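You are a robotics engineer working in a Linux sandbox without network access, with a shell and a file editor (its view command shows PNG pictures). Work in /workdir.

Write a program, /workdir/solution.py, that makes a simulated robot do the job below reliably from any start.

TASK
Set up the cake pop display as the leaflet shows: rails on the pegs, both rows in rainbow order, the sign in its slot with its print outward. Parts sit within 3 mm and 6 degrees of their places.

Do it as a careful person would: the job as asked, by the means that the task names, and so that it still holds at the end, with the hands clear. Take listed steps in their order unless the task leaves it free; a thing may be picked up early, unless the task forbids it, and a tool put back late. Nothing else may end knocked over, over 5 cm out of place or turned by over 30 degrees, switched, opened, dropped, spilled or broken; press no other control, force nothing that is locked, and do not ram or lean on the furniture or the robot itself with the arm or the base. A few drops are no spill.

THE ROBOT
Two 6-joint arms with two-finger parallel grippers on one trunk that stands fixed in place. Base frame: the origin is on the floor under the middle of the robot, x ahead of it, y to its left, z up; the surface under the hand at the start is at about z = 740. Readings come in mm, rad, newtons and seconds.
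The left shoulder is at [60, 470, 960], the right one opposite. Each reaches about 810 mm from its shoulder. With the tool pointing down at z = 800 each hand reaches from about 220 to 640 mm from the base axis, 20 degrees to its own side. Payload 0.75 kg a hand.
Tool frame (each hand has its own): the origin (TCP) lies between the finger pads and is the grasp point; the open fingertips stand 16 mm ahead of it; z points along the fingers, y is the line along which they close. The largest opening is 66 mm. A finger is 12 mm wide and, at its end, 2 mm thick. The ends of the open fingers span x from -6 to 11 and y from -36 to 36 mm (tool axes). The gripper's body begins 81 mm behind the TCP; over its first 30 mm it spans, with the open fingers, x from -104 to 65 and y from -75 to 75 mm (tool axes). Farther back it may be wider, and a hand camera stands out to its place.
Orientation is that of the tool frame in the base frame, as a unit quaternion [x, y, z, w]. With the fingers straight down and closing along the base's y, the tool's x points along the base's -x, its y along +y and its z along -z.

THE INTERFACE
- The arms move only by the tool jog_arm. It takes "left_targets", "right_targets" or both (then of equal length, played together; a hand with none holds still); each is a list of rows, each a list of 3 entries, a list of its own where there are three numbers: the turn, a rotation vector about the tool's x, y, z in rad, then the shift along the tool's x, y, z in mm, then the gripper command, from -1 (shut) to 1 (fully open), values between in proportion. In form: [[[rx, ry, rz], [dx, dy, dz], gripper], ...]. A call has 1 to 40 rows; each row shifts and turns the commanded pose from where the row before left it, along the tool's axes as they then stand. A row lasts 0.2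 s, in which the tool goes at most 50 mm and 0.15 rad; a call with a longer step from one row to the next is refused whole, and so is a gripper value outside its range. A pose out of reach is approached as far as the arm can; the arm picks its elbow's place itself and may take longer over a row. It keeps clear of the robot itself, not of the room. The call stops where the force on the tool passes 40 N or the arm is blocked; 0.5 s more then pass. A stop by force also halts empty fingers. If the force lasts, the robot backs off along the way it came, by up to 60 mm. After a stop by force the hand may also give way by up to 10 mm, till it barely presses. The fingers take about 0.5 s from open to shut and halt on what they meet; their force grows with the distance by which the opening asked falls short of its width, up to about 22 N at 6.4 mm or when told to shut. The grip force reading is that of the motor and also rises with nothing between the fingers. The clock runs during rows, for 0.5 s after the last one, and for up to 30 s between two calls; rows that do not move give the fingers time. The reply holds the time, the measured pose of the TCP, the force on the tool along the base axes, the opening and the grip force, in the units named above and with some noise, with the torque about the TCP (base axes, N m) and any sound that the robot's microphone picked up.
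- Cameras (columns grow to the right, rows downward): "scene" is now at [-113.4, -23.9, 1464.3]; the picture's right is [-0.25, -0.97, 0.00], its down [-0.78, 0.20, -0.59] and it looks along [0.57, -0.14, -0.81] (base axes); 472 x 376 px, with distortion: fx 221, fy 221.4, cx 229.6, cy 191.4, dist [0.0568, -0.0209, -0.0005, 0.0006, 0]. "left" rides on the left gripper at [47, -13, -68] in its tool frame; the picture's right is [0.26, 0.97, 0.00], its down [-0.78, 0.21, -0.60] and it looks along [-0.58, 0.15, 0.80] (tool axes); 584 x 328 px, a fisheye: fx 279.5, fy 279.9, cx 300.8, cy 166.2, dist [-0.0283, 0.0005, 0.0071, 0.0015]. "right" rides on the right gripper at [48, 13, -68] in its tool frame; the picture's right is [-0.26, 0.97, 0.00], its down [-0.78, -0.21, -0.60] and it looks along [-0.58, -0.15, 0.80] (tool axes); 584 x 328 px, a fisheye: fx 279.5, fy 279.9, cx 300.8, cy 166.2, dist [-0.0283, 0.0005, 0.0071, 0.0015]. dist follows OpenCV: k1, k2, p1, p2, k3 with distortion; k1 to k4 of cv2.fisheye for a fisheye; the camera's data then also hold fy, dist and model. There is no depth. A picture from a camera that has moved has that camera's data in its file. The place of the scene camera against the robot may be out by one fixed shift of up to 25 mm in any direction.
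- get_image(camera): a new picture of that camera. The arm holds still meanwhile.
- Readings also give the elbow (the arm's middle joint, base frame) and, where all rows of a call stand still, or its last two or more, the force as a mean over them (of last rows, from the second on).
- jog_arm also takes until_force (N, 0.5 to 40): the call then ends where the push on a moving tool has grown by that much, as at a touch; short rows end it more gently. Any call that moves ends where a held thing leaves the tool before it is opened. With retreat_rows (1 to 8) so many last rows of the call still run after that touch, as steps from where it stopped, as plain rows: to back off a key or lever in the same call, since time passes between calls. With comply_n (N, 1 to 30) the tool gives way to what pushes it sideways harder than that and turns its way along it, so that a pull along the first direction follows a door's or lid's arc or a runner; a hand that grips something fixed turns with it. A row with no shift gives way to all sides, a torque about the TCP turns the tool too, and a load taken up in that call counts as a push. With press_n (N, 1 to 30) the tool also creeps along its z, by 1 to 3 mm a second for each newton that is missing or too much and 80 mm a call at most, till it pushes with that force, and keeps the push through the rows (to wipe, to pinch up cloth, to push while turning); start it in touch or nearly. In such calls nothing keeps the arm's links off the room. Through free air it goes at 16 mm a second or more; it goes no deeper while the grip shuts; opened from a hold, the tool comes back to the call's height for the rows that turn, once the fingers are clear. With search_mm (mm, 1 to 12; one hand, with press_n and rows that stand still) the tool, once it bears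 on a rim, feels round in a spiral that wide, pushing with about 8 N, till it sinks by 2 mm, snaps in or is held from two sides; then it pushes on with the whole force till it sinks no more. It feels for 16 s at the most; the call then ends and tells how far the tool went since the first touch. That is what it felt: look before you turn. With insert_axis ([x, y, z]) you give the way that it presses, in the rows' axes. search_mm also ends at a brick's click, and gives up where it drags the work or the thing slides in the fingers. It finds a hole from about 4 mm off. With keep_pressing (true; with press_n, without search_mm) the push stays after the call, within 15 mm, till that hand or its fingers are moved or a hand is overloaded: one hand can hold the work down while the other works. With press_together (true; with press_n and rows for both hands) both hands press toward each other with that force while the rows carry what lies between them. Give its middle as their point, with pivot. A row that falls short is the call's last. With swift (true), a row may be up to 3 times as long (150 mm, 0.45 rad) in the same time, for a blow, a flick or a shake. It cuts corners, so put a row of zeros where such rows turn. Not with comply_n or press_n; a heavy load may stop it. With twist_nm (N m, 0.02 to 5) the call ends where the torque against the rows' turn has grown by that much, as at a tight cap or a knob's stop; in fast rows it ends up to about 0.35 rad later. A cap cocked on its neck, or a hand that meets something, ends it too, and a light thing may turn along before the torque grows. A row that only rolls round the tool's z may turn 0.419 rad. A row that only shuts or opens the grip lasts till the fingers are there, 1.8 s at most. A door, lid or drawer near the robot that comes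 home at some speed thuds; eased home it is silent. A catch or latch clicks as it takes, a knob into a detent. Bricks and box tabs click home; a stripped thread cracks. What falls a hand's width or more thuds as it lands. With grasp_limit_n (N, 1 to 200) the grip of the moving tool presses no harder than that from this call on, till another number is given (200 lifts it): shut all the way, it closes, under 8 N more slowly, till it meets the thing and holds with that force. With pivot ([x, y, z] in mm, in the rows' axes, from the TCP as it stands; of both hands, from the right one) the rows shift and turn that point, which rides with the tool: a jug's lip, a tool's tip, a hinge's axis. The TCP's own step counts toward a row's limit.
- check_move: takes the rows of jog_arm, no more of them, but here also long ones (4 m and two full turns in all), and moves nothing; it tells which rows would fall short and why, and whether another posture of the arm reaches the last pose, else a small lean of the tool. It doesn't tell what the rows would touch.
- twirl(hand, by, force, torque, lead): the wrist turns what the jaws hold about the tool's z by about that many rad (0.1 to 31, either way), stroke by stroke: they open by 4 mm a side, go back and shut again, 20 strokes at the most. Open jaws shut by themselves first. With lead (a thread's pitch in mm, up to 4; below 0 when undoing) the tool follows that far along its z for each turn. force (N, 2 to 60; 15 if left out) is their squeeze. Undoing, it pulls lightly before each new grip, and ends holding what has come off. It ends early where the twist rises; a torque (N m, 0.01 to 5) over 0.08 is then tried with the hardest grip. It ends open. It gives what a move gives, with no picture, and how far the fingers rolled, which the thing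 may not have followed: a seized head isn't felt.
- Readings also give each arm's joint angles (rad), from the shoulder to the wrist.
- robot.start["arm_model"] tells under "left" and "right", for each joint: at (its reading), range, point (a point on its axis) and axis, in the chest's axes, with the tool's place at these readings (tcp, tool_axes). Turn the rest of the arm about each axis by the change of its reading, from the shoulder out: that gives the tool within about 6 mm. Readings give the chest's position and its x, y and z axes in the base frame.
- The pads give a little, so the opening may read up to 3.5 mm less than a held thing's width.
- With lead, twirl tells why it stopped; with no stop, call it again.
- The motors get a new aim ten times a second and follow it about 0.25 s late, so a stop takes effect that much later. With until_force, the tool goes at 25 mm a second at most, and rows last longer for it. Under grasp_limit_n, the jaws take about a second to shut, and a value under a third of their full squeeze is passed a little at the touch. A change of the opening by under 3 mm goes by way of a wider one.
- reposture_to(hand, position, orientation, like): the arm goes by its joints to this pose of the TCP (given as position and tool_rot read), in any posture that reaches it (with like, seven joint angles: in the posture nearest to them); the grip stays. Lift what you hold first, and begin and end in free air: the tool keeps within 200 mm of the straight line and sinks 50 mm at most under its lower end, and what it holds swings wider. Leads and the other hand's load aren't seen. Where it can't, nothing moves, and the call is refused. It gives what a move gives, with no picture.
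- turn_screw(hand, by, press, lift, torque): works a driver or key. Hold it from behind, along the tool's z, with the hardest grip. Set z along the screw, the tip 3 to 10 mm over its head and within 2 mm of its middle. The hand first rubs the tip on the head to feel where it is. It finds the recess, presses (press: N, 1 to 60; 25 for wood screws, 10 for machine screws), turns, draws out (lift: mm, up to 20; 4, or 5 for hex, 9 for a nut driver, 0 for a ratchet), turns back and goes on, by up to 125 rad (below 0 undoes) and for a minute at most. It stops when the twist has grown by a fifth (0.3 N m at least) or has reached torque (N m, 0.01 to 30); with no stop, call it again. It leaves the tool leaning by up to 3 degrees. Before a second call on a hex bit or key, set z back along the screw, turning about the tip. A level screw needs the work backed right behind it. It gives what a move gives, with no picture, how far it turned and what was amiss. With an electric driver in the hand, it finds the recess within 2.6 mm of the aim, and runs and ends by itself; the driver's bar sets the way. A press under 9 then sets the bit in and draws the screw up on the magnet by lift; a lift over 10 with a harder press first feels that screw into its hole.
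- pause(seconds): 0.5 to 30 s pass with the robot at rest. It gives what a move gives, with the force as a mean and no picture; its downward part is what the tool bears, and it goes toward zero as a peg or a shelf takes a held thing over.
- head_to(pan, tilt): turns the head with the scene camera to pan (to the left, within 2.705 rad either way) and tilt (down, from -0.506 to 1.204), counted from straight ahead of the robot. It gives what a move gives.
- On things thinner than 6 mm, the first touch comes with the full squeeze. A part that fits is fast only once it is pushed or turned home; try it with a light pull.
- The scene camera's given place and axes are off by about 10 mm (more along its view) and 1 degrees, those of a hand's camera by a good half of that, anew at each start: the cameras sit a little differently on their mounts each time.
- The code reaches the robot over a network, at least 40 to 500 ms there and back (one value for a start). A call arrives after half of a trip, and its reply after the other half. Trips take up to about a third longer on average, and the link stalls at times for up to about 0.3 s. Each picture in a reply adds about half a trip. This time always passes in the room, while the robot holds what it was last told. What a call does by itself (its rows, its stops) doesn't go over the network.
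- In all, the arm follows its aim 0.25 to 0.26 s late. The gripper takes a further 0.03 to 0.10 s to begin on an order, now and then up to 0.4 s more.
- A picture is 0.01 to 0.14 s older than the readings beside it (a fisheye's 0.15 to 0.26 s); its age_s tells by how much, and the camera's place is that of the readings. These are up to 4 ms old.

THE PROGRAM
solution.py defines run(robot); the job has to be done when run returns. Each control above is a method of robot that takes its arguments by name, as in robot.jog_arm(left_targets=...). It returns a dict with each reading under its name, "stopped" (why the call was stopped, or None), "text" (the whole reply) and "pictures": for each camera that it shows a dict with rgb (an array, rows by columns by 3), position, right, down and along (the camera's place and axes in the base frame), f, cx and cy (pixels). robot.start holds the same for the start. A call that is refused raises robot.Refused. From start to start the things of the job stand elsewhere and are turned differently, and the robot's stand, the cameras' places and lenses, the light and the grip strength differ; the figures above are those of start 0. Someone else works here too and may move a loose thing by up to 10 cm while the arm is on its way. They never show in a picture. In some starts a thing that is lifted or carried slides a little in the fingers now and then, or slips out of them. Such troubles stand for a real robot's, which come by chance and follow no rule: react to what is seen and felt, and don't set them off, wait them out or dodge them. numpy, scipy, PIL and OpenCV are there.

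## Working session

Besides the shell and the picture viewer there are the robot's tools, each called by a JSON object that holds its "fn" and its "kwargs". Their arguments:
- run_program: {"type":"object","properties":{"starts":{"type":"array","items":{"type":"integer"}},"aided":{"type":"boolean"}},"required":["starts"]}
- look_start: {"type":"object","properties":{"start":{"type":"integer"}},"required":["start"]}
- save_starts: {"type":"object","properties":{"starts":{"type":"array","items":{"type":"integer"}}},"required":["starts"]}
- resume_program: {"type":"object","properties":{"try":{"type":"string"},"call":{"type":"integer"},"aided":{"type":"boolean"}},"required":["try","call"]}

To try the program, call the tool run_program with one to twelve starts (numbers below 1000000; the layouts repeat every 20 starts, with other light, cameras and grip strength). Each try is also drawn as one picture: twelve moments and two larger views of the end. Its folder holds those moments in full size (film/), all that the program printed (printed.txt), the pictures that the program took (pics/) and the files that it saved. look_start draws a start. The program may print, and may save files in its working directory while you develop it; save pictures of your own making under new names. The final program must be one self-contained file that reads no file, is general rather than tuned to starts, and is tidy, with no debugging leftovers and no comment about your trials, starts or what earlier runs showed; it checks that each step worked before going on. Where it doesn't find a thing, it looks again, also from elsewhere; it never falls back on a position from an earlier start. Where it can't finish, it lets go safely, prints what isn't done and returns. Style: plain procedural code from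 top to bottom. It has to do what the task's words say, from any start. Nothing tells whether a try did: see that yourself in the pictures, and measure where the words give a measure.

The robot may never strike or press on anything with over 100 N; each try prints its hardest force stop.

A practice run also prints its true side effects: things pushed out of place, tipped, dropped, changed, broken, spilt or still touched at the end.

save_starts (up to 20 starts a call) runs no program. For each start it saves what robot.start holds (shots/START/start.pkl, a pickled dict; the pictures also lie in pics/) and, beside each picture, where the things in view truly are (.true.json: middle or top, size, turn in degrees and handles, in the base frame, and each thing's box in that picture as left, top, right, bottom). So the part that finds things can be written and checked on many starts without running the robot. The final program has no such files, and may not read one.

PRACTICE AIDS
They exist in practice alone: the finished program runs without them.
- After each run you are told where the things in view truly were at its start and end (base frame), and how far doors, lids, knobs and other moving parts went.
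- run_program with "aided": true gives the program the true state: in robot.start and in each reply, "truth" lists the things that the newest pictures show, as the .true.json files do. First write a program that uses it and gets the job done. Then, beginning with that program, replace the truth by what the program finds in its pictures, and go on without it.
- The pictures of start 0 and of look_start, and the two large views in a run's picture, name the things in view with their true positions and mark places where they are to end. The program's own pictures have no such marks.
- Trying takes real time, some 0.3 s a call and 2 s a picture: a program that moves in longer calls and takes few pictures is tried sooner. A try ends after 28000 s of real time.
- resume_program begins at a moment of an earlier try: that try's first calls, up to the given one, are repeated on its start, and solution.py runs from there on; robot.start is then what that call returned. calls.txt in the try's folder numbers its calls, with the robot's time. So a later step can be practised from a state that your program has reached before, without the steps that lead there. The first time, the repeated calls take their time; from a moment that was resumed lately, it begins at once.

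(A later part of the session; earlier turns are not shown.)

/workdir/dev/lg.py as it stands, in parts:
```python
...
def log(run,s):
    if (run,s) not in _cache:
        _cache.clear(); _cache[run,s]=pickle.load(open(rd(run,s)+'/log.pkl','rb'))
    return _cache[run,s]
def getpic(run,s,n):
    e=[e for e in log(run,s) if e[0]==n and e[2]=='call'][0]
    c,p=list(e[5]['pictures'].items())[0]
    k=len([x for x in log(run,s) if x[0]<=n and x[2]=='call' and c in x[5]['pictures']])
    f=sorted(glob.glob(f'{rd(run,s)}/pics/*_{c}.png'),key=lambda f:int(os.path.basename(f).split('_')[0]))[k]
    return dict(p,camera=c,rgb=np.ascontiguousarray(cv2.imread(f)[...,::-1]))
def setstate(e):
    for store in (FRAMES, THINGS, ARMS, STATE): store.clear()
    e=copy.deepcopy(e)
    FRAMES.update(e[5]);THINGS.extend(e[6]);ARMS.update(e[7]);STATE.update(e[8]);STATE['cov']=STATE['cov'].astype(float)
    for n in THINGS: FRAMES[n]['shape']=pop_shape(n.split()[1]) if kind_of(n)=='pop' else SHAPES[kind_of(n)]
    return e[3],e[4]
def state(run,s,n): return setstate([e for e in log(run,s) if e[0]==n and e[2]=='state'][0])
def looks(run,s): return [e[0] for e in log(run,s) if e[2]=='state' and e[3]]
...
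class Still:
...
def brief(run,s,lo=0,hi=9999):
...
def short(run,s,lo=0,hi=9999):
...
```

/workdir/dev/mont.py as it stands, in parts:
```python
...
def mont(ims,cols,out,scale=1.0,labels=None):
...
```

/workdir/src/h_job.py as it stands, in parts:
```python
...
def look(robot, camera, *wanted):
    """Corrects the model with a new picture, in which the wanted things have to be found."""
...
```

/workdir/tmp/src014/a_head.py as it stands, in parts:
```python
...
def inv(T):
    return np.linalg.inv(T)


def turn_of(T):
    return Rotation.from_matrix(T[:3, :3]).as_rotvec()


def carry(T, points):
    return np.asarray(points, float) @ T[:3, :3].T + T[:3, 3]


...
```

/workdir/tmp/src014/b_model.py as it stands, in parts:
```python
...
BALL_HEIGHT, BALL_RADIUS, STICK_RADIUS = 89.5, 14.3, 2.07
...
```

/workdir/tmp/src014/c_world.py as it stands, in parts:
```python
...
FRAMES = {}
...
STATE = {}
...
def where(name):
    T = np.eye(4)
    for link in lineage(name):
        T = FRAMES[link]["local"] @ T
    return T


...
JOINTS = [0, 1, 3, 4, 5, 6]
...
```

{"fn": "run_program", "kwargs": {"starts": [72,73,74,75,76,77,78,79,81,82,83,86]}}

```text
start 72: the program ran to its end; ended at 555 s after 493 calls; force stops 0; side effects: none; picture: runs/015_start72/film.png
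truly, at the start (base frame, mm): stepped display stand middle [489.0, -30.0, 794.0], turned -90.0 degrees; wooden rail middle [363.0, -30.0, 761.0], turned -90.0 degrees; wooden rail middle [295.0, -30.0, 761.0], turned -90.0 degrees; red cake pop middle [408.0, 202.0, 806.0], turned -90.0 degrees; orange cake pop middle [408.0, 263.0, 806.0], turned -90.0 degrees; yellow cake pop middle [528.0, 202.0, 806.0], turned -90.0 degrees; green cake pop middle [468.0, 261.0, 806.0], turned -90.0 degrees; blue cake pop middle [468.0, 201.0, 806.0], turned -90.0 degrees; purple cake pop middle [528.0, 261.0, 806.0], turned -90.0 degrees; red cake pop middle [468.0, -261.0, 805.0], turned -90.0 degrees; orange cake pop middle [468.0, -321.0, 805.0], turned -90.0 degrees; yellow cake pop middle [528.0, -261.0, 805.0], turned -90.0 degrees; green cake pop middle [528.0, -321.0, 805.0], turned -90.0 degrees; blue cake pop middle [408.0, -261.0, 805.0], turned -90.0 degrees; purple cake pop middle [408.0, -321.0, 805.0], turned -90.0 degrees; name sign middle [311.0, -302.0, 774.0], turned -90.0 degrees
truly, at the end (base frame, mm): stepped display stand middle [489.0, -29.0, 795.0], turned -90.0 degrees; wooden rail middle [534.0, -30.0, 837.0], turned -90.0 degrees; wooden rail middle [476.0, -29.0, 795.0], turned -90.0 degrees; red cake pop middle [537.0, 83.0, 881.0], turned -122.0 degrees; orange cake pop middle [537.0, 37.0, 881.0], turned -120.0 degrees; yellow cake pop middle [479.0, -9.0, 839.0], turned -113.0 degrees; green cake pop middle [475.0, -55.0, 839.0], turned -157.0 degrees; blue cake pop middle [475.0, -100.0, 839.0], turned -132.0 degrees; purple cake pop middle [474.0, -142.0, 839.0], turned -11.0 degrees; red cake pop middle [474.0, 88.0, 839.0], turned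 -37.0 degrees; orange cake pop middle [475.0, 42.0, 839.0], turned -24.0 degrees; yellow cake pop middle [537.0, -5.0, 881.0], turned -170.0 degrees; green cake pop middle [536.0, -51.0, 881.0], turned 1.0 degrees; blue cake pop middle [537.0, -96.0, 881.0], turned -67.0 degrees; purple cake pop middle [537.0, -142.0, 881.0], turned -62.0 degrees; name sign middle [433.0, -29.0, 774.0], turned -90.0 degrees
Looking again: rail 1 not seen where expected
The display is set up.
t 554.3 calls 493 cpu 57

start 73: the program ran to its end; ended at 523 s after 437 calls; force stops 0; side effects: none; picture: runs/015_start73/film.png
truly, at the start (base frame, mm): stepped display stand middle [489.0, -30.0, 794.0], turned -90.0 degrees; wooden rail middle [363.0, -30.0, 761.0], turned -90.0 degrees; wooden rail middle [295.0, -30.0, 761.0], turned -90.0 degrees; red cake pop middle [408.0, 201.0, 806.0], turned -90.0 degrees; orange cake pop middle [408.0, 262.0, 806.0], turned -90.0 degrees; yellow cake pop middle [528.0, 201.0, 806.0], turned -90.0 degrees; green cake pop middle [468.0, 260.0, 806.0], turned -90.0 degrees; blue cake pop middle [468.0, 200.0, 806.0], turned -90.0 degrees; purple cake pop middle [528.0, 260.0, 806.0], turned -90.0 degrees; red cake pop middle [468.0, -261.0, 805.0], turned -90.0 degrees; orange cake pop middle [468.0, -321.0, 805.0], turned -90.0 degrees; yellow cake pop middle [528.0, -261.0, 805.0], turned -90.0 degrees; green cake pop middle [528.0, -321.0, 805.0], turned -90.0 degrees; blue cake pop middle [408.0, -261.0, 805.0], turned -90.0 degrees; purple cake pop middle [408.0, -321.0, 805.0], turned -90.0 degrees; name sign middle [311.0, -302.0, 774.0], turned -90.0 degrees
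truly, at the end (base frame, mm): stepped display stand middle [489.0, -29.0, 794.0], turned -90.0 degrees; wooden rail middle [534.0, -30.0, 837.0], turned -90.0 degrees; wooden rail middle [476.0, -30.0, 795.0], turned -90.0 degrees; red cake pop middle [536.0, 83.0, 881.0], turned -131.0 degrees; orange cake pop middle [537.0, 37.0, 881.0], turned -144.0 degrees; yellow cake pop middle [479.0, -9.0, 839.0], turned -113.0 degrees; green cake pop middle [477.0, -54.0, 839.0], turned -121.0 degrees; blue cake pop middle [477.0, -101.0, 839.0], turned -132.0 degrees; purple cake pop middle [479.0, -143.0, 839.0], turned -39.0 degrees; red cake pop middle [478.0, 87.0, 839.0], turned -41.0 degrees; orange cake pop middle [478.0, 42.0, 839.0], turned -29.0 degrees; yellow cake pop middle [533.0, -5.0, 881.0], turned -13.0 degrees; green cake pop middle [536.0, -51.0, 881.0], turned 2.0 degrees; blue cake pop middle [537.0, -96.0, 881.0], turned -67.0 degrees; purple cake pop middle [537.0, -147.0, 880.0], turned -64.0 degrees; name sign middle [433.0, -30.0, 773.0], turned -90.0 degrees
The display is set up.
t 522.4 calls 437 cpu 52

start 74: the program ran to its end; ended at 701 s after 471 calls; force stops 0; side effects: none; picture: runs/015_start74/film.png
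truly, at the start (base frame, mm): stepped display stand middle [489.0, -30.0, 794.0], turned -90.0 degrees; wooden rail middle [363.0, -30.0, 761.0], turned -90.0 degrees; wooden rail middle [295.0, -30.0, 761.0], turned -90.0 degrees; red cake pop middle [408.0, 202.0, 806.0], turned -90.0 degrees; orange cake pop middle [408.0, 263.0, 806.0], turned -90.0 degrees; yellow cake pop middle [528.0, 202.0, 806.0], turned -90.0 degrees; green cake pop middle [468.0, 261.0, 806.0], turned -90.0 degrees; blue cake pop middle [468.0, 201.0, 806.0], turned -90.0 degrees; purple cake pop middle [528.0, 261.0, 806.0], turned -90.0 degrees; red cake pop middle [468.0, -261.0, 805.0], turned -90.0 degrees; orange cake pop middle [468.0, -321.0, 805.0], turned -90.0 degrees; yellow cake pop middle [528.0, -261.0, 805.0], turned -90.0 degrees; green cake pop middle [528.0, -321.0, 805.0], turned -90.0 degrees; blue cake pop middle [408.0, -261.0, 805.0], turned -90.0 degrees; purple cake pop middle [408.0, -321.0, 805.0], turned -90.0 degrees; name sign middle [311.0, -302.0, 774.0], turned -90.0 degrees
truly, at the end (base frame, mm): stepped display stand middle [489.0, -30.0, 795.0], turned -90.0 degrees; wooden rail middle [535.0, -30.0, 837.0], turned -90.0 degrees; wooden rail middle [477.0, -30.0, 795.0], turned -90.0 degrees; red cake pop middle [536.0, 83.0, 881.0], turned -135.0 degrees; orange cake pop middle [537.0, 37.0, 881.0], turned -119.0 degrees; yellow cake pop middle [479.0, -9.0, 839.0], turned -122.0 degrees; green cake pop middle [478.0, -55.0, 839.0], turned -165.0 degrees; blue cake pop middle [478.0, -101.0, 839.0], turned -143.0 degrees; purple cake pop middle [479.0, -143.0, 839.0], turned -45.0 degrees; red cake pop middle [479.0, 87.0, 839.0], turned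 -39.0 degrees; orange cake pop middle [478.0, 42.0, 839.0], turned -30.0 degrees; yellow cake pop middle [537.0, -5.0, 881.0], turned -168.0 degrees; green cake pop middle [536.0, -51.0, 881.0], turned 2.0 degrees; blue cake pop middle [537.0, -96.0, 881.0], turned -67.0 degrees; purple cake pop middle [537.0, -148.0, 881.0], turned -68.0 degrees; name sign middle [433.0, -30.0, 774.0], turned -90.0 degrees
Looking again: rail 2 not seen where expected
The display is set up.
t 698.6 calls 471 cpu 54

start 75: the program ran to its end; ended at 661 s after 524 calls; force stops 0; side effects: none; picture: runs/015_start75/film.png
truly, at the start (base frame, mm): stepped display stand middle [489.0, -30.0, 794.0], turned -90.0 degrees; wooden rail middle [363.0, -30.0, 761.0], turned -90.0 degrees; wooden rail middle [295.0, -30.0, 761.0], turned -90.0 degrees; red cake pop middle [408.0, 201.0, 806.0], turned -90.0 degrees; orange cake pop middle [408.0, 263.0, 806.0], turned -90.0 degrees; yellow cake pop middle [528.0, 202.0, 806.0], turned -90.0 degrees; green cake pop middle [468.0, 260.0, 806.0], turned -90.0 degrees; blue cake pop middle [468.0, 200.0, 806.0], turned -90.0 degrees; purple cake pop middle [528.0, 260.0, 806.0], turned -90.0 degrees; red cake pop middle [468.0, -261.0, 805.0], turned -90.0 degrees; orange cake pop middle [468.0, -321.0, 805.0], turned -90.0 degrees; yellow cake pop middle [528.0, -261.0, 805.0], turned -90.0 degrees; green cake pop middle [528.0, -321.0, 805.0], turned -90.0 degrees; blue cake pop middle [408.0, -261.0, 805.0], turned -90.0 degrees; purple cake pop middle [408.0, -321.0, 805.0], turned -90.0 degrees; name sign middle [311.0, -302.0, 774.0], turned -90.0 degrees
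truly, at the end (base frame, mm): stepped display stand middle [489.0, -29.0, 795.0], turned -90.0 degrees; wooden rail middle [535.0, -30.0, 837.0], turned -90.0 degrees; wooden rail middle [477.0, -30.0, 795.0], turned -90.0 degrees; red cake pop middle [537.0, 83.0, 881.0], turned -132.0 degrees; orange cake pop middle [537.0, 37.0, 881.0], turned -131.0 degrees; yellow cake pop middle [479.0, -9.0, 839.0], turned -122.0 degrees; green cake pop middle [474.0, -56.0, 839.0], turned -113.0 degrees; blue cake pop middle [476.0, -101.0, 839.0], turned -130.0 degrees; purple cake pop middle [475.0, -143.0, 839.0], turned 13.0 degrees; red cake pop middle [476.0, 87.0, 839.0], turned -44.0 degrees; orange cake pop middle [476.0, 42.0, 839.0], turned -26.0 degrees; yellow cake pop middle [537.0, -5.0, 881.0], turned -75.0 degrees; green cake pop middle [537.0, -51.0, 881.0], turned -1.0 degrees; blue cake pop middle [537.0, -97.0, 881.0], turned -65.0 degrees; purple cake pop middle [537.0, -147.0, 881.0], turned -52.0 degrees; name sign middle [433.0, -29.0, 774.0], turned -90.0 degrees
Looking again: pop purple 1 could not be lined up
The display is set up.
t 660.1 calls 524 cpu 57

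start 76: the program ran to its end; ended at 731 s after 541 calls; force stops 0; side effects: none; picture: runs/015_start76/film.png
truly, at the start (base frame, mm): stepped display stand middle [489.0, -30.0, 794.0], turned -90.0 degrees; wooden rail middle [363.0, -30.0, 761.0], turned -90.0 degrees; wooden rail middle [295.0, -30.0, 761.0], turned -90.0 degrees; red cake pop middle [408.0, 201.0, 806.0], turned -90.0 degrees; orange cake pop middle [408.0, 262.0, 806.0], turned -90.0 degrees; yellow cake pop middle [528.0, 202.0, 806.0], turned -90.0 degrees; green cake pop middle [468.0, 260.0, 806.0], turned -90.0 degrees; blue cake pop middle [468.0, 200.0, 806.0], turned -90.0 degrees; purple cake pop middle [528.0, 260.0, 806.0], turned -90.0 degrees; red cake pop middle [468.0, -261.0, 805.0], turned -90.0 degrees; orange cake pop middle [468.0, -321.0, 805.0], turned -90.0 degrees; yellow cake pop middle [528.0, -261.0, 805.0], turned -90.0 degrees; green cake pop middle [528.0, -321.0, 805.0], turned -90.0 degrees; blue cake pop middle [408.0, -261.0, 805.0], turned -90.0 degrees; purple cake pop middle [408.0, -321.0, 805.0], turned -90.0 degrees; name sign middle [311.0, -302.0, 774.0], turned -90.0 degrees
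truly, at the end (base frame, mm): stepped display stand middle [489.0, -29.0, 795.0], turned -90.0 degrees; wooden rail middle [535.0, -29.0, 837.0], turned -90.0 degrees; wooden rail middle [477.0, -29.0, 795.0], turned -90.0 degrees; red cake pop middle [536.0, 84.0, 881.0], turned -133.0 degrees; orange cake pop middle [537.0, 37.0, 881.0], turned -120.0 degrees; yellow cake pop middle [474.0, -9.0, 839.0], turned -113.0 degrees; green cake pop middle [476.0, -55.0, 839.0], turned -112.0 degrees; blue cake pop middle [475.0, -100.0, 839.0], turned -132.0 degrees; purple cake pop middle [475.0, -142.0, 839.0], turned -37.0 degrees; red cake pop middle [475.0, 88.0, 839.0], turned -27.0 degrees; orange cake pop middle [475.0, 42.0, 839.0], turned -36.0 degrees; yellow cake pop middle [537.0, -4.0, 881.0], turned -170.0 degrees; green cake pop middle [537.0, -50.0, 881.0], turned 11.0 degrees; blue cake pop middle [537.0, -96.0, 881.0], turned -77.0 degrees; purple cake pop middle [537.0, -142.0, 881.0], turned -68.0 degrees; name sign middle [433.0, -29.0, 774.0], turned -90.0 degrees
Looking again: the right arm stopped: stopped in row 4 (right hand): the held thing left the tool; the commanded pose is now the measured one
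The display is set up.
t 729.5 calls 541 cpu 64

start 77: the program ran to its end; ended at 659 s after 479 calls; force stops 0; side effects: none; picture: runs/015_start77/film.png
truly, at the start (base frame, mm): stepped display stand middle [496.0, -51.0, 794.0], turned -89.0 degrees; wooden rail middle [370.0, -54.0, 760.0], turned -89.0 degrees; wooden rail middle [302.0, -56.0, 760.0], turned -89.0 degrees; red cake pop middle [406.0, 180.0, 805.0], turned -89.0 degrees; orange cake pop middle [405.0, 240.0, 805.0], turned -89.0 degrees; yellow cake pop middle [527.0, 183.0, 805.0], turned -89.0 degrees; green cake pop middle [465.0, 242.0, 805.0], turned -89.0 degrees; blue cake pop middle [466.0, 182.0, 805.0], turned -89.0 degrees; purple cake pop middle [525.0, 243.0, 805.0], turned -89.0 degrees; red cake pop middle [477.0, -282.0, 805.0], turned -89.0 degrees; orange cake pop middle [478.0, -342.0, 805.0], turned -89.0 degrees; yellow cake pop middle [537.0, -281.0, 805.0], turned -89.0 degrees; green cake pop middle [538.0, -341.0, 805.0], turned -89.0 degrees; blue cake pop middle [417.0, -284.0, 805.0], turned -89.0 degrees; purple cake pop middle [418.0, -344.0, 805.0], turned -89.0 degrees; name sign middle [324.0, -327.0, 774.0], turned -89.0 degrees
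truly, at the end (base frame, mm): stepped display stand middle [496.0, -51.0, 794.0], turned -89.0 degrees; wooden rail middle [542.0, -50.0, 836.0], turned -89.0 degrees; wooden rail middle [484.0, -52.0, 794.0], turned -89.0 degrees; red cake pop middle [541.0, 63.0, 880.0], turned -100.0 degrees; orange cake pop middle [543.0, 17.0, 880.0], turned -118.0 degrees; yellow cake pop middle [486.0, -31.0, 838.0], turned -110.0 degrees; green cake pop middle [484.0, -76.0, 838.0], turned -150.0 degrees; blue cake pop middle [485.0, -123.0, 838.0], turned -152.0 degrees; purple cake pop middle [484.0, -164.0, 838.0], turned -66.0 degrees; red cake pop middle [482.0, 65.0, 838.0], turned -38.0 degrees; orange cake pop middle [484.0, 19.0, 838.0], turned -49.0 degrees; yellow cake pop middle [542.0, -29.0, 880.0], turned -169.0 degrees; green cake pop middle [544.0, -71.0, 880.0], turned 3.0 degrees; blue cake pop middle [546.0, -116.0, 880.0], turned -66.0 degrees; purple cake pop middle [547.0, -163.0, 880.0], turned -60.0 degrees; name sign middle [440.0, -52.0, 773.0], turned -89.0 degrees
The display is set up.
t 657.3 calls 479 cpu 54

start 78: the program ran to its end; ended at 671 s after 484 calls; force stops 0; side effects: none; picture: runs/015_start78/film.png
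truly, at the start (base frame, mm): stepped display stand middle [490.0, -37.0, 794.0], turned -89.0 degrees; wooden rail middle [364.0, -40.0, 761.0], turned -89.0 degrees; wooden rail middle [296.0, -41.0, 761.0], turned -89.0 degrees; red cake pop middle [403.0, 194.0, 806.0], turned -89.0 degrees; orange cake pop middle [402.0, 253.0, 806.0], turned -89.0 degrees; yellow cake pop middle [523.0, 196.0, 806.0], turned -89.0 degrees; green cake pop middle [462.0, 253.0, 806.0], turned -89.0 degrees; blue cake pop middle [463.0, 194.0, 806.0], turned -89.0 degrees; purple cake pop middle [522.0, 254.0, 806.0], turned -89.0 degrees; red cake pop middle [474.0, -268.0, 805.0], turned -89.0 degrees; orange cake pop middle [476.0, -328.0, 805.0], turned -89.0 degrees; yellow cake pop middle [534.0, -267.0, 805.0], turned -89.0 degrees; green cake pop middle [536.0, -327.0, 805.0], turned -89.0 degrees; blue cake pop middle [414.0, -269.0, 805.0], turned -89.0 degrees; purple cake pop middle [416.0, -329.0, 805.0], turned -89.0 degrees; name sign middle [319.0, -313.0, 774.0], turned -89.0 degrees
truly, at the end (base frame, mm): stepped display stand middle [490.0, -37.0, 794.0], turned -89.0 degrees; wooden rail middle [536.0, -36.0, 837.0], turned -89.0 degrees; wooden rail middle [479.0, -37.0, 795.0], turned -89.0 degrees; red cake pop middle [535.0, 77.0, 881.0], turned -122.0 degrees; orange cake pop middle [536.0, 31.0, 881.0], turned -121.0 degrees; yellow cake pop middle [481.0, -17.0, 839.0], turned -109.0 degrees; green cake pop middle [481.0, -63.0, 839.0], turned -118.0 degrees; blue cake pop middle [478.0, -108.0, 839.0], turned -129.0 degrees; purple cake pop middle [483.0, -150.0, 839.0], turned -42.0 degrees; red cake pop middle [478.0, 80.0, 839.0], turned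 -36.0 degrees; orange cake pop middle [478.0, 33.0, 839.0], turned -38.0 degrees; yellow cake pop middle [537.0, -11.0, 881.0], turned -7.0 degrees; green cake pop middle [535.0, -57.0, 881.0], turned 12.0 degrees; blue cake pop middle [540.0, -103.0, 881.0], turned -68.0 degrees; purple cake pop middle [541.0, -149.0, 881.0], turned -59.0 degrees; name sign middle [434.0, -38.0, 773.0], turned -89.0 degrees
The display is set up.
t 668.9 calls 484 cpu 56

start 79: the program ran to its end; ended at 581 s after 455 calls; force stops 0; side effects: none; picture: runs/015_start79/film.png
truly, at the start (base frame, mm): stepped display stand middle [489.0, -30.0, 794.0], turned -90.0 degrees; wooden rail middle [363.0, -30.0, 761.0], turned -90.0 degrees; wooden rail middle [295.0, -30.0, 761.0], turned -90.0 degrees; red cake pop middle [408.0, 201.0, 806.0], turned -90.0 degrees; orange cake pop middle [408.0, 263.0, 806.0], turned -90.0 degrees; yellow cake pop middle [528.0, 202.0, 806.0], turned -90.0 degrees; green cake pop middle [468.0, 261.0, 806.0], turned -90.0 degrees; blue cake pop middle [468.0, 201.0, 806.0], turned -90.0 degrees; purple cake pop middle [528.0, 261.0, 806.0], turned -90.0 degrees; red cake pop middle [468.0, -261.0, 805.0], turned -90.0 degrees; orange cake pop middle [468.0, -321.0, 805.0], turned -90.0 degrees; yellow cake pop middle [528.0, -261.0, 805.0], turned -90.0 degrees; green cake pop middle [528.0, -320.0, 805.0], turned -90.0 degrees; blue cake pop middle [408.0, -261.0, 805.0], turned -90.0 degrees; purple cake pop middle [408.0, -321.0, 805.0], turned -90.0 degrees; name sign middle [311.0, -302.0, 774.0], turned -90.0 degrees
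truly, at the end (base frame, mm): stepped display stand middle [489.0, -30.0, 795.0], turned -90.0 degrees; wooden rail middle [535.0, -30.0, 837.0], turned -90.0 degrees; wooden rail middle [477.0, -30.0, 795.0], turned -90.0 degrees; red cake pop middle [536.0, 83.0, 881.0], turned -135.0 degrees; orange cake pop middle [537.0, 37.0, 881.0], turned -133.0 degrees; yellow cake pop middle [479.0, -9.0, 839.0], turned -123.0 degrees; green cake pop middle [477.0, -55.0, 839.0], turned -135.0 degrees; blue cake pop middle [475.0, -101.0, 839.0], turned -132.0 degrees; purple cake pop middle [479.0, -147.0, 839.0], turned 2.0 degrees; red cake pop middle [476.0, 87.0, 839.0], turned -27.0 degrees; orange cake pop middle [478.0, 41.0, 839.0], turned -25.0 degrees; yellow cake pop middle [533.0, -5.0, 881.0], turned 0.0 degrees; green cake pop middle [536.0, -51.0, 881.0], turned 2.0 degrees; blue cake pop middle [532.0, -97.0, 881.0], turned -64.0 degrees; purple cake pop middle [535.0, -143.0, 881.0], turned -61.0 degrees; name sign middle [433.0, -30.0, 774.0], turned -90.0 degrees
Looking again: rail 1 not seen where expected
The display is set up.
t 579.5 calls 455 cpu 53

start 81: the program ran to its end; ended at 712 s after 459 calls; force stops 0; side effects: none; picture: runs/015_start81/film.png
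truly, at the start (base frame, mm): stepped display stand middle [489.0, -30.0, 794.0], turned -90.0 degrees; wooden rail middle [363.0, -30.0, 761.0], turned -90.0 degrees; wooden rail middle [295.0, -30.0, 761.0], turned -90.0 degrees; red cake pop middle [408.0, 201.0, 806.0], turned -90.0 degrees; orange cake pop middle [408.0, 263.0, 806.0], turned -90.0 degrees; yellow cake pop middle [528.0, 202.0, 806.0], turned -90.0 degrees; green cake pop middle [468.0, 260.0, 806.0], turned -90.0 degrees; blue cake pop middle [468.0, 200.0, 806.0], turned -90.0 degrees; purple cake pop middle [528.0, 260.0, 806.0], turned -90.0 degrees; red cake pop middle [468.0, -261.0, 805.0], turned -90.0 degrees; orange cake pop middle [468.0, -321.0, 805.0], turned -90.0 degrees; yellow cake pop middle [528.0, -261.0, 805.0], turned -90.0 degrees; green cake pop middle [528.0, -321.0, 805.0], turned -90.0 degrees; blue cake pop middle [408.0, -261.0, 805.0], turned -90.0 degrees; purple cake pop middle [408.0, -321.0, 805.0], turned -90.0 degrees; name sign middle [311.0, -302.0, 774.0], turned -90.0 degrees
truly, at the end (base frame, mm): stepped display stand middle [489.0, -29.0, 795.0], turned -90.0 degrees; wooden rail middle [535.0, -30.0, 837.0], turned -90.0 degrees; wooden rail middle [477.0, -29.0, 795.0], turned -90.0 degrees; red cake pop middle [537.0, 83.0, 881.0], turned -126.0 degrees; orange cake pop middle [537.0, 37.0, 881.0], turned -119.0 degrees; yellow cake pop middle [478.0, -8.0, 839.0], turned -140.0 degrees; green cake pop middle [474.0, -54.0, 839.0], turned -162.0 degrees; blue cake pop middle [479.0, -100.0, 839.0], turned -134.0 degrees; purple cake pop middle [478.0, -142.0, 839.0], turned 1.0 degrees; red cake pop middle [478.0, 84.0, 839.0], turned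 -42.0 degrees; orange cake pop middle [474.0, 42.0, 839.0], turned -29.0 degrees; yellow cake pop middle [537.0, -5.0, 881.0], turned -170.0 degrees; green cake pop middle [536.0, -51.0, 881.0], turned 2.0 degrees; blue cake pop middle [537.0, -96.0, 881.0], turned -67.0 degrees; purple cake pop middle [537.0, -147.0, 881.0], turned -63.0 degrees; name sign middle [433.0, -30.0, 774.0], turned -90.0 degrees
The display is set up.
t 709.8 calls 459 cpu 54

start 82: the program ran to its end; ended at 553 s after 474 calls; force stops 0; side effects: none; picture: runs/015_start82/film.png
truly, at the start (base frame, mm): stepped display stand middle [495.0, -39.0, 794.0], turned -90.0 degrees; wooden rail middle [369.0, -40.0, 761.0], turned -90.0 degrees; wooden rail middle [301.0, -40.0, 761.0], turned -90.0 degrees; red cake pop middle [412.0, 194.0, 806.0], turned -90.0 degrees; orange cake pop middle [412.0, 254.0, 806.0], turned -90.0 degrees; yellow cake pop middle [532.0, 195.0, 806.0], turned -90.0 degrees; green cake pop middle [471.0, 253.0, 806.0], turned -90.0 degrees; blue cake pop middle [472.0, 195.0, 806.0], turned -90.0 degrees; purple cake pop middle [531.0, 253.0, 806.0], turned -89.0 degrees; red cake pop middle [475.0, -269.0, 805.0], turned -90.0 degrees; orange cake pop middle [476.0, -329.0, 805.0], turned -90.0 degrees; yellow cake pop middle [535.0, -269.0, 805.0], turned -90.0 degrees; green cake pop middle [536.0, -329.0, 805.0], turned -90.0 degrees; blue cake pop middle [415.0, -270.0, 805.0], turned -90.0 degrees; purple cake pop middle [416.0, -330.0, 805.0], turned -90.0 degrees; name sign middle [319.0, -312.0, 774.0], turned -90.0 degrees
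truly, at the end (base frame, mm): stepped display stand middle [495.0, -38.0, 795.0], turned -89.0 degrees; wooden rail middle [540.0, -38.0, 837.0], turned -89.0 degrees; wooden rail middle [482.0, -38.0, 795.0], turned -89.0 degrees; red cake pop middle [537.0, 75.0, 881.0], turned -136.0 degrees; orange cake pop middle [542.0, 29.0, 881.0], turned -142.0 degrees; yellow cake pop middle [484.0, -17.0, 839.0], turned -124.0 degrees; green cake pop middle [481.0, -63.0, 839.0], turned -131.0 degrees; blue cake pop middle [483.0, -110.0, 839.0], turned -154.0 degrees; purple cake pop middle [486.0, -156.0, 839.0], turned -26.0 degrees; red cake pop middle [484.0, 79.0, 839.0], turned -24.0 degrees; orange cake pop middle [483.0, 29.0, 839.0], turned -35.0 degrees; yellow cake pop middle [538.0, -13.0, 881.0], turned -10.0 degrees; green cake pop middle [543.0, -59.0, 881.0], turned 2.0 degrees; blue cake pop middle [544.0, -105.0, 881.0], turned -64.0 degrees; purple cake pop middle [544.0, -152.0, 881.0], turned -67.0 degrees; name sign middle [439.0, -38.0, 774.0], turned -90.0 degrees
The display is set up.
t 551.9 calls 474 cpu 53

start 83: the program ran to its end; ended at 547 s after 447 calls; force stops 0; side effects: none; picture: runs/015_start83/film.png
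truly, at the start (base frame, mm): stepped display stand middle [493.0, -53.0, 794.0], turned -87.0 degrees; wooden rail middle [367.0, -59.0, 760.0], turned -87.0 degrees; wooden rail middle [299.0, -62.0, 760.0], turned -87.0 degrees; red cake pop middle [398.0, 177.0, 805.0], turned -87.0 degrees; orange cake pop middle [395.0, 236.0, 805.0], turned -87.0 degrees; yellow cake pop middle [518.0, 182.0, 805.0], turned -87.0 degrees; green cake pop middle [455.0, 239.0, 805.0], turned -87.0 degrees; blue cake pop middle [458.0, 179.0, 805.0], turned -87.0 degrees; purple cake pop middle [515.0, 242.0, 805.0], turned -87.0 degrees; red cake pop middle [479.0, -284.0, 805.0], turned -87.0 degrees; orange cake pop middle [482.0, -344.0, 805.0], turned -87.0 degrees; yellow cake pop middle [539.0, -281.0, 805.0], turned -87.0 degrees; green cake pop middle [542.0, -341.0, 805.0], turned -87.0 degrees; blue cake pop middle [419.0, -287.0, 805.0], turned -87.0 degrees; purple cake pop middle [422.0, -347.0, 805.0], turned -87.0 degrees; name sign middle [328.0, -333.0, 774.0], turned -87.0 degrees
truly, at the end (base frame, mm): stepped display stand middle [493.0, -53.0, 794.0], turned -87.0 degrees; wooden rail middle [538.0, -51.0, 836.0], turned -87.0 degrees; wooden rail middle [481.0, -53.0, 794.0], turned -87.0 degrees; red cake pop middle [533.0, 62.0, 880.0], turned -128.0 degrees; orange cake pop middle [536.0, 16.0, 880.0], turned -140.0 degrees; yellow cake pop middle [481.0, -32.0, 838.0], turned -117.0 degrees; green cake pop middle [483.0, -78.0, 838.0], turned -149.0 degrees; blue cake pop middle [484.0, -124.0, 838.0], turned -166.0 degrees; purple cake pop middle [488.0, -167.0, 838.0], turned -144.0 degrees; red cake pop middle [478.0, 64.0, 838.0], turned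 -46.0 degrees; orange cake pop middle [479.0, 18.0, 838.0], turned -46.0 degrees; yellow cake pop middle [539.0, -27.0, 880.0], turned -168.0 degrees; green cake pop middle [542.0, -71.0, 880.0], turned 28.0 degrees; blue cake pop middle [544.0, -118.0, 880.0], turned -74.0 degrees; purple cake pop middle [546.0, -163.0, 880.0], turned -66.0 degrees; name sign middle [437.0, -56.0, 773.0], turned -87.0 degrees
The display is set up.
t 546.1 calls 447 cpu 53

start 86: the program ran to its end; ended at 713 s after 480 calls; force stops 0; side effects: none; picture: runs/015_start86/film.png
truly, at the start (base frame, mm): stepped display stand middle [496.0, -34.0, 794.0], turned -91.0 degrees; wooden rail middle [370.0, -33.0, 761.0], turned -91.0 degrees; wooden rail middle [302.0, -32.0, 761.0], turned -91.0 degrees; red cake pop middle [418.0, 199.0, 806.0], turned -91.0 degrees; orange cake pop middle [418.0, 260.0, 806.0], turned -91.0 degrees; yellow cake pop middle [538.0, 199.0, 806.0], turned -91.0 degrees; green cake pop middle [478.0, 257.0, 806.0], turned -91.0 degrees; blue cake pop middle [478.0, 200.0, 806.0], turned -91.0 degrees; purple cake pop middle [538.0, 256.0, 806.0], turned -91.0 degrees; red cake pop middle [472.0, -264.0, 805.0], turned -91.0 degrees; orange cake pop middle [471.0, -324.0, 805.0], turned -91.0 degrees; yellow cake pop middle [531.0, -266.0, 805.0], turned -91.0 degrees; green cake pop middle [531.0, -325.0, 805.0], turned -91.0 degrees; blue cake pop middle [412.0, -264.0, 805.0], turned -91.0 degrees; purple cake pop middle [411.0, -324.0, 805.0], turned -91.0 degrees; name sign middle [314.0, -304.0, 774.0], turned -91.0 degrees
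truly, at the end (base frame, mm): stepped display stand middle [496.0, -34.0, 795.0], turned -91.0 degrees; wooden rail middle [542.0, -35.0, 837.0], turned -91.0 degrees; wooden rail middle [484.0, -34.0, 795.0], turned -91.0 degrees; red cake pop middle [542.0, 78.0, 881.0], turned -147.0 degrees; orange cake pop middle [545.0, 32.0, 881.0], turned -77.0 degrees; yellow cake pop middle [486.0, -11.0, 839.0], turned -134.0 degrees; green cake pop middle [482.0, -59.0, 839.0], turned -146.0 degrees; blue cake pop middle [484.0, -105.0, 839.0], turned -141.0 degrees; purple cake pop middle [485.0, -147.0, 839.0], turned -117.0 degrees; red cake pop middle [487.0, 83.0, 839.0], turned -40.0 degrees; orange cake pop middle [485.0, 37.0, 839.0], turned -28.0 degrees; yellow cake pop middle [544.0, -14.0, 881.0], turned -173.0 degrees; green cake pop middle [543.0, -56.0, 881.0], turned 1.0 degrees; blue cake pop middle [543.0, -102.0, 881.0], turned -68.0 degrees; purple cake pop middle [542.0, -148.0, 881.0], turned -50.0 degrees; name sign middle [440.0, -33.0, 774.0], turned -91.0 degrees
The display is set up.
t 710.5 calls 480 cpu 53
```

```bash
cd /workdir/dev; cat > q.py <<'E'
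exec(open('lg.py').read())
for s in (72,74,79,75,76):
    L=log(15,s)
    for e in L:
        if e[2]=='trouble':
            b=[x for x in L if x[2]=='bring' and x[0]<=e[0]][-1]
            nx=[x[0] for x in L if x[2]=='seated' and x[0]>e[0]][0]
            if s in(75,76):
                import io,contextlib,re
                f=io.StringIO()
                with contextlib.redirect_stdout(f): brief(15,s,b[0],nx)
                print(re.sub(r"views \{.*?\}","views",f.getvalue()))
            else:
                short(15,s,b[0],nx)
                setstate([x for x in L if x[2]=='state' and x[0]<=e[0]][-1]);a=where(b[3])
                setstate([x for x in L if x[2]=='state' and x[0]>e[0]][3]);print('   moved',(inv(a)@where(b[3]))[:3,3],turn_of(inv(a)@where(b[3])))
E
python q.py
```

```text
72  74 #40sea(0.2,0.1,-0.2,0.2,0.1,-0.7)
#40 t42 rail 1 r7:.. M#43 4 [#43 rail 1 not seen where expected].. S['rail 1'] lost[]
#48 t53 rail 1 r8:. 85.. 50 gap27.7... 81. 74..... 71.. 72 #72bit(-0.3,0.3,5.8,0.2,0.3,5.6). 75. 92 #77sea(-0.4,0.0,-0.7,-0.2,0.0,-0.6)
#77 t84 pop yellow 1 r5:
   moved [-39.08  34.87  -0.03] [-0.   -0.   -0.01]
74 
#6 t7 rail 2 r3:. M#8 7 [#8 rail 2 not seen where expected].. S['rail 2'] lost[]
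#13 t20 rail 2 r15:. 93. 83. 93 gap27.4... 72. 72..... 74... 72... 71.. 62 #48bit(0.4,0.7,6.7,1.2,0.6,6.6). 69. 76 #53sea(0.2,-0.0,-0.2,-0.0,-0.0,-0.6)
#53 t74 rail 1 r7:
   moved [20.58 58.58  0.  ] [ 0. -0.  0.]
79  75 #33sea(0.1,-0.2,-0.1,0.2,-0.2,-0.5)
#33 t39 rail 1 r7:.. 86.. M#39 52 [#39 rail 1 not seen where expected].. S[] lost[]
#44 t54 rail 1 r7:. 88.. 62 gap27.5... 81. 77..... 72.. 74 #68bit(-0.5,0.1,6.0,0.3,0.1,6.3). 77. 90 #73sea(0.0,-0.3,-0.3,-0.1,-0.3,-0.6)
#73 t88 pop yellow 1 r4:
   moved [ 0.25 -0.07 -0.03] [-0.  0. -0.]
75  51 #259seated(0.0,0.0,-0.2)
#259 t329 pop purple 1->rail 2 -115 right g3/52: 56 G(-1.6,0.7,-0.9) 69 G(-2.1,0.9,-1.5) G(-1.9,0.5,-1.5) G(-0.4,0.2,0.1) 75 G(-0.6,0.1,0.2) gap27.7 [#270 ease [-0.8 -0.4  0.8] [-1. -1.  1.] [-20.  10.   0.]] [#271 ease [-1.1 -0.   7.1] [-7.  1.  2.] [-20.  10.   0.]] [#272 rise -0.4] 100/81 100/94 L(3.1,2.9,11.9|11) L(0.4,-0.1,5.3|8) 100/91 L(-2.1,-1.5,2.2|7) L(-1.7,-0.9,3.8|10) L(-0.6,-0.3,3.8|8) 100/88 L(1.6,1.0,6.4|9) L(1.4,0.4,5.4|7) L(-0.1,-0.5,4.4|6) 100/92 L(-1.7,-1.7,1.5|6) L(-0.1,-0.1,6.2|2) 100/91 L(1.3,0.7,9.0|5) L(1.3,-0.2,6.8|4) L(0.4,-0.3,5.5|4) 100/91 L(-1.8,-1.9,2.7|10) L(0.1,0.5,4.8|7) 100/89 L(2.3,1.9,7.5|10) L(-0.9,-0.1,4.5|5) 100/92 L(-1.7,-0.8,1.5|3) L(-0.0,0.7,3.4|7) 100/92 L(0.9,1.4,6.5|9) L(-0.3,0.3,6.4|6) 100/91 L(-2.7,-1.1,3.5|14) L(-1.6,-0.3,4.7|12) L(0.1,-0.4,5.1|10) 100/91 L(2.4,1.6,7.7|11) L(2.0,0.1,4.5|7) L(0.2,1.0,4.5|7) 100/90 L(-1.2,-1.1,1.5|10) L(0.5,0.9,4.4|8) 100/91 L(1.5,2.6,7.4|9) [#307 trouble pop purple 1 could not be lined up] [#311 survey [] {'stand': (0.85), 'block 1': (0.96), 'block 2': (0.92), 'rest': (0.84)}] [#313 views] [#313 lost []] 100/84 100/92 L(0.3,-1.2,8.8|22) L(0.6,0.1,4.2|27) 100/90 L(1.6,1.0,6.9|26) L(0.5,0.2,5.8|27) 100/91 L(-1.5,-1.2,2.8|18) L(0.4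,-0.2,4.3|21) 100/89 L(3.1,1.4,7.3|37) L(0.2,0.3,5.4|32) 100/90 L(-2.8,-1.5,2.2|12) L(-0.2,-0.1,3.6|17) 100/90 L(2.1,1.3,6.4|30) L(-0.9,-0.0,6.2|26) L(-0.5,-0.0,6.1|28) 100/92 L(-2.6,-1.5,3.2|14) L(-0.0,0.4,3.8|18) 100/90 L(2.1,1.7,7.0|34) L(-0.3,-0.3,4.5|28) 100/91 L(-1.9,-1.0,1.1|22) L(-1.0,0.3,4.4|26) 100/91 L(0.5,1.3,7.2|31) L(-0.8,-0.6,5.1|28) 100/92 L(-1.6,-1.3,5.0|16) L(0.2,-0.5,5.8|21) 100/92 L(1.1,0.4,5.8|34) 100/88 #342bite(0.2,0.4,4.9) 100/92 #344down(0.6,-0.1,0.9) 79 #347seated(0.0,-0.0,-0.1)
#347 t422 pop red 1->rail 2 115 right g6/52:

76  81 #41seated(0.1,0.1,-0.0,0.2,0.1,-0.3)
#41 t53 rail 1->stand 0 right g7/54: 80 G(0.2,-0.8,-0.6) 81 G(0.5,-1.2,-0.5) gap27.6 [#49 trouble the right arm stopped: stopped in row 4 (right hand): the held thing left the tool; the commanded pose is now the measured one] [#52 survey [] {'stand': (0.76), 'block 1': (0.94), 'block 2': (0.91), 'rest': (0.79)}] [#54 views] [#54 lost ['rail 1']] [#57 try rail 1 stand [47. -0. 76.] 0.16 True] [#57 try rail 1 stand [-11.   0.  33.] 0.59 False] [#57 try rail 1 board [-59.   0.   4.] 0.68 True] [#57 try rail 1 board [-58.   1.   1.] 0.9 True] [#57 try rail 1 board [-57.   1.   0.] 0.91 True] [#57 try rail 1 board [-57.   1.  -1.] 0.89 True] [#57 try rail 1 board [-56.   2.  -2.] 0.85 True] [#57 try rail 1 board [-51.   4. -10.] 0.46 True] [#57 try rail 1 board [-46.   4. -17.] 0.28 True] [#57 regain rail 1 True board [363. -32. 748.]]
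#57 t72 rail 1->stand 0 right g7/54: 91 G(0.7,0.2,0.1) 81 G(1.3,0.2,0.1) gap27.6 79/78 90/67 L(1.3,1.3,13.4|1.1,-0.0,0.6|7) L(0.7,-1.5,4.1|0.3,-0.0,-0.7|5) L(2.1,0.4,0.5|0.2,-0.0,-0.1|4) L(0.2,-0.7,4.3|-0.6,0.0,-0.7|5) L(0.2,-0.4,5.5|-0.3,0.0,-0.4|3) 90/70 L(0.1,-0.4,5.4|-0.3,0.0,-0.2|5) 93/68 #79bite(-0.2,0.8,10.2,0.2,0.8,7.9) 90/66 #81down(-0.7,-0.3,-0.6,-0.6,-0.3,-3.4) 96 #84seated(-0.2,-0.3,-0.6,0.1,-0.3,-0.6)
#84 t117 pop yellow 2->rail 1 23 right g5/52:
```

```bash
cd /workdir/dev; cat > q.py <<'E'
exec(open('lg.py').read())
np.set_printoptions(precision=1)
L=log(15,75)
for e in L:
    if 283<=e[0]<=303:
        if e[2]=='call':
            r=e[5]
            if e[3]=='get_image': print(e[0],e[1],'img',list(r.keys())[:4] if e[0]<287 else '',r.get('right_position'),np.array(r['pictures']['right']['position']),r['pictures']['right'].get('age_s'))
            else: print(e[0],e[1],'jog',e[4],r['right_position'],(np.array(r['right_joint angles'])[JOINTS]*1000).round(),r['right_force'])
        if e[2]=='line': print('      L',e[4])
        if e[2]=='state': print('      err',e[7]['right']['errors'].sum(0)*1000, e[5]['stand']['local'][:3,3])
E
python q.py
```

```text
283 361.2 jog {'right_targets': 3} [479.7, -150.3, 911.8] [ 513.  527. 1365.  421. 1096.   42.] [-5.8, -4.2, 1.5]
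      L [1.4 0.4 5.4]
284 362.1 jog {'right_targets': 1} [480.9, -149.6, 910.8] [ 513.  532. 1360.  421. 1096.   42.] [-6.3, -4.2, -0.9]
      L [-0.1 -0.5  4.4]
285 362.1 img ['stopped', 'taken', 'pictures'] None [ 435.  -179.1  973.4] 0.235
      err [ 15.9   6.2  -7.5 -41.3 -23.8   4.1] [68.6 -1.1  0.2]
      L [-1.7 -1.7  1.5]
286 363.8 jog {'right_targets': 3} [480.0, -150.7, 915.5] [ 511.  522. 1363.  421. 1100.   38.] [9.5, 5.6, -2.0]
      L [-0.1 -0.1  6.2]
287 363.8 img  None [ 433.8 -180.4  977.6] 0.234
      err [ 15.3   6.1  -7.  -40.5 -23.    3.2] [68.7 -1.2  0.2]
      L [1.3 0.7 9. ]
288 365.6 jog {'right_targets': 3} [480.1, -149.9, 913.3] [ 511.  529. 1356.  421. 1105.   40.] [-7.7, -5.2, -0.8]
      L [ 1.3 -0.2  6.8]
289 366.5 jog {'right_targets': 1} [480.9, -149.8, 912.1] [ 511.  534. 1351.  421. 1107.   40.] [-7.4, -4.4, -0.9]
      L [ 0.4 -0.3  5.5]
290 366.5 img  None [ 435.1 -179.5  974.8] 0.25
      err [ 15.2   6.1  -7.  -40.4 -23.7   2.9] [68.7 -1.2  0.2]
      L [-1.8 -1.9  2.7]
291 368.3 jog {'right_targets': 3} [479.3, -151.7, 914.2] [ 511.  525. 1360.  419. 1108.   38.] [9.7, 5.4, -1.5]
      L [0.1 0.5 4.8]
292 368.3 img  None [ 433.8 -181.3  976.8] 0.232
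      err [ 15.    6.3  -6.9 -39.6 -24.    1.8] [68.8 -1.2  0.2]
      L [2.3 1.9 7.5]
293 370.3 jog {'right_targets': 3} [481.8, -150.3, 911.2] [ 510.  536. 1351.  421. 1105.   38.] [-8.3, -4.5, -1.5]
      L [-0.9 -0.1  4.5]
294 370.3 img  None [ 436.5 -179.8  974.5] 0.241
      err [ 14.7   6.6  -7.  -38.4 -24.7   2.6] [68.8 -1.3  0.1]
      L [-1.7 -0.8  1.5]
295 372.0 jog {'right_targets': 3} [480.4, -151.2, 913.1] [ 511.  531. 1354.  417. 1108.   37.] [10.5, 5.4, -0.6]
      L [-0.   0.7  3.4]
296 372.0 img  None [ 434.8 -180.8  975.9] 0.26
      err [ 14.1   6.1  -5.6 -38.1 -22.9   2.8] [68.8 -1.3  0.1]
      L [0.9 1.4 6.5]
297 373.8 jog {'right_targets': 3} [481.2, -150.6, 913.0] [ 511.  529. 1358.  421. 1101.   35.] [-1.6, -1.2, 1.1]
      L [-0.3  0.3  6.4]
298 373.8 img  None [ 435.4 -180.3  975.5] 0.236
      err [ 14.4   6.2  -6.5 -38.4 -24.4   1. ] [68.9 -1.3  0.1]
      L [-2.7 -1.1  3.5]
299 375.5 jog {'right_targets': 3} [480.3, -151.1, 914.1] [ 511.  524. 1361.  419. 1101.   37.] [10.1, 5.3, -2.0]
      L [-1.6 -0.3  4.7]
300 376.4 jog {'right_targets': 1} [478.9, -150.9, 914.5] [ 513.  522. 1365.  419. 1101.   38.] [9.1, 4.2, -1.7]
      L [ 0.1 -0.4  5.1]
301 376.4 img  None [ 432.8 -180.2  977.2] 0.248
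      err [ 14.5   6.3  -6.7 -39.2 -24.3   0.3] [68.9 -1.3  0.1]
      L [2.4 1.6 7.7]
302 378.2 jog {'right_targets': 3} [478.9, -149.8, 911.3] [ 513.  529. 1365.  421. 1098.   35.] [-6.2, -5.2, -0.8]
      L [2.  0.1 4.5]
303 379.1 jog {'right_targets': 1} [480.5, -150.8, 911.3] [ 511.  531. 1361.  422. 1098.   31.] [-8.8, -4.2, 0.1]
      L [0.2 1.  4.5]
```

```bash
cd /workdir/dev; cat t_ball.py | head -30; cat > q.py <<'E'
exec(open('lg.py').read())
ims=[];lab=[]
name='pop purple 1'
for n in (274,276,285,287,290,292):
    if n not in looks(15,75): continue
    c,w=state(15,75,n);p=getpic(15,75,n)
    b0=carry(FRAMES[name]['local'],(0,0,BALL_HEIGHT))
    look(Still(p),c,*w)
    b=carry(FRAMES[name]['local'],(0,0,BALL_HEIGHT));print(n,b0,b)
    im=cv2.resize(p['rgb'],None,fx=3,fy=3,interpolation=cv2.INTER_CUBIC)
    for u in STATE['rim']: cv2.circle(im,tuple(np.round(((u+.5)*3-.5)*16).astype(int).tolist()),16,(0,255,0),-1,cv2.LINE_8,4)
    ims.append(np.ascontiguousarray(cv2.getRectSubPix(im,(400,400),tuple(map(float,STATE['rim'].mean(0)*3)))[::-1,::-1]));lab.append(str(n))
mont(ims,3,'/workdir/tmp/m.png',1,lab)
E
python q.py
```

```text
exec(open('lg.py').read())
def fit_ball(pic,name):
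    find_ball(pic,name);return carry(FRAMES[name]['local'],(0,0,BALL_HEIGHT)),0,STATE['rim']
def one(rs):
    run,s=rs;out=[];gap=None;done=set()
    for e in log(run,s):
        if e[2]=='bring': plan=e[6]
        if e[2]=='gap': gap=e[3];k=0
        if e[2]=='state' and e[3] in HANDS and e[4] and kind_of(e[4][0])=='pop' and e[5][e[4][0]]['parent']==e[3]:
            k+=1
            if k!=2: continue
            c,w=setstate(e);p=getpic(run,s,e[0]);name=w[0]
            try: look(Still(p),c,*w)
            except RuntimeError: pass
            b=carry(FRAMES[name]['local'],(0,0,BALL_HEIGHT));f,sc,_=fit_ball(p,name)
            out.append(f"{s} #{e[0]} {name[4:7]} {c[0]}{plan[1]} g{gap} {b.round(1)} {(f-b).round(1)} ")
    return out
if __name__=='__main__':
    from multiprocessing import Pool
    for o in Pool(2).map(one,eval(sys.argv[1])): print(' |'.join(o))
285 [3.05 0.32 7.17] [ 2.1  -0.58 10.1 ]
287 [ 2.1  -0.58 10.1 ] [3.08 0.34 7.36]
290 [3.08 0.34 7.36] [ 2.1  -0.42 10.29]
292 [ 2.1  -0.42 10.29] [3.   0.33 7.45]
```

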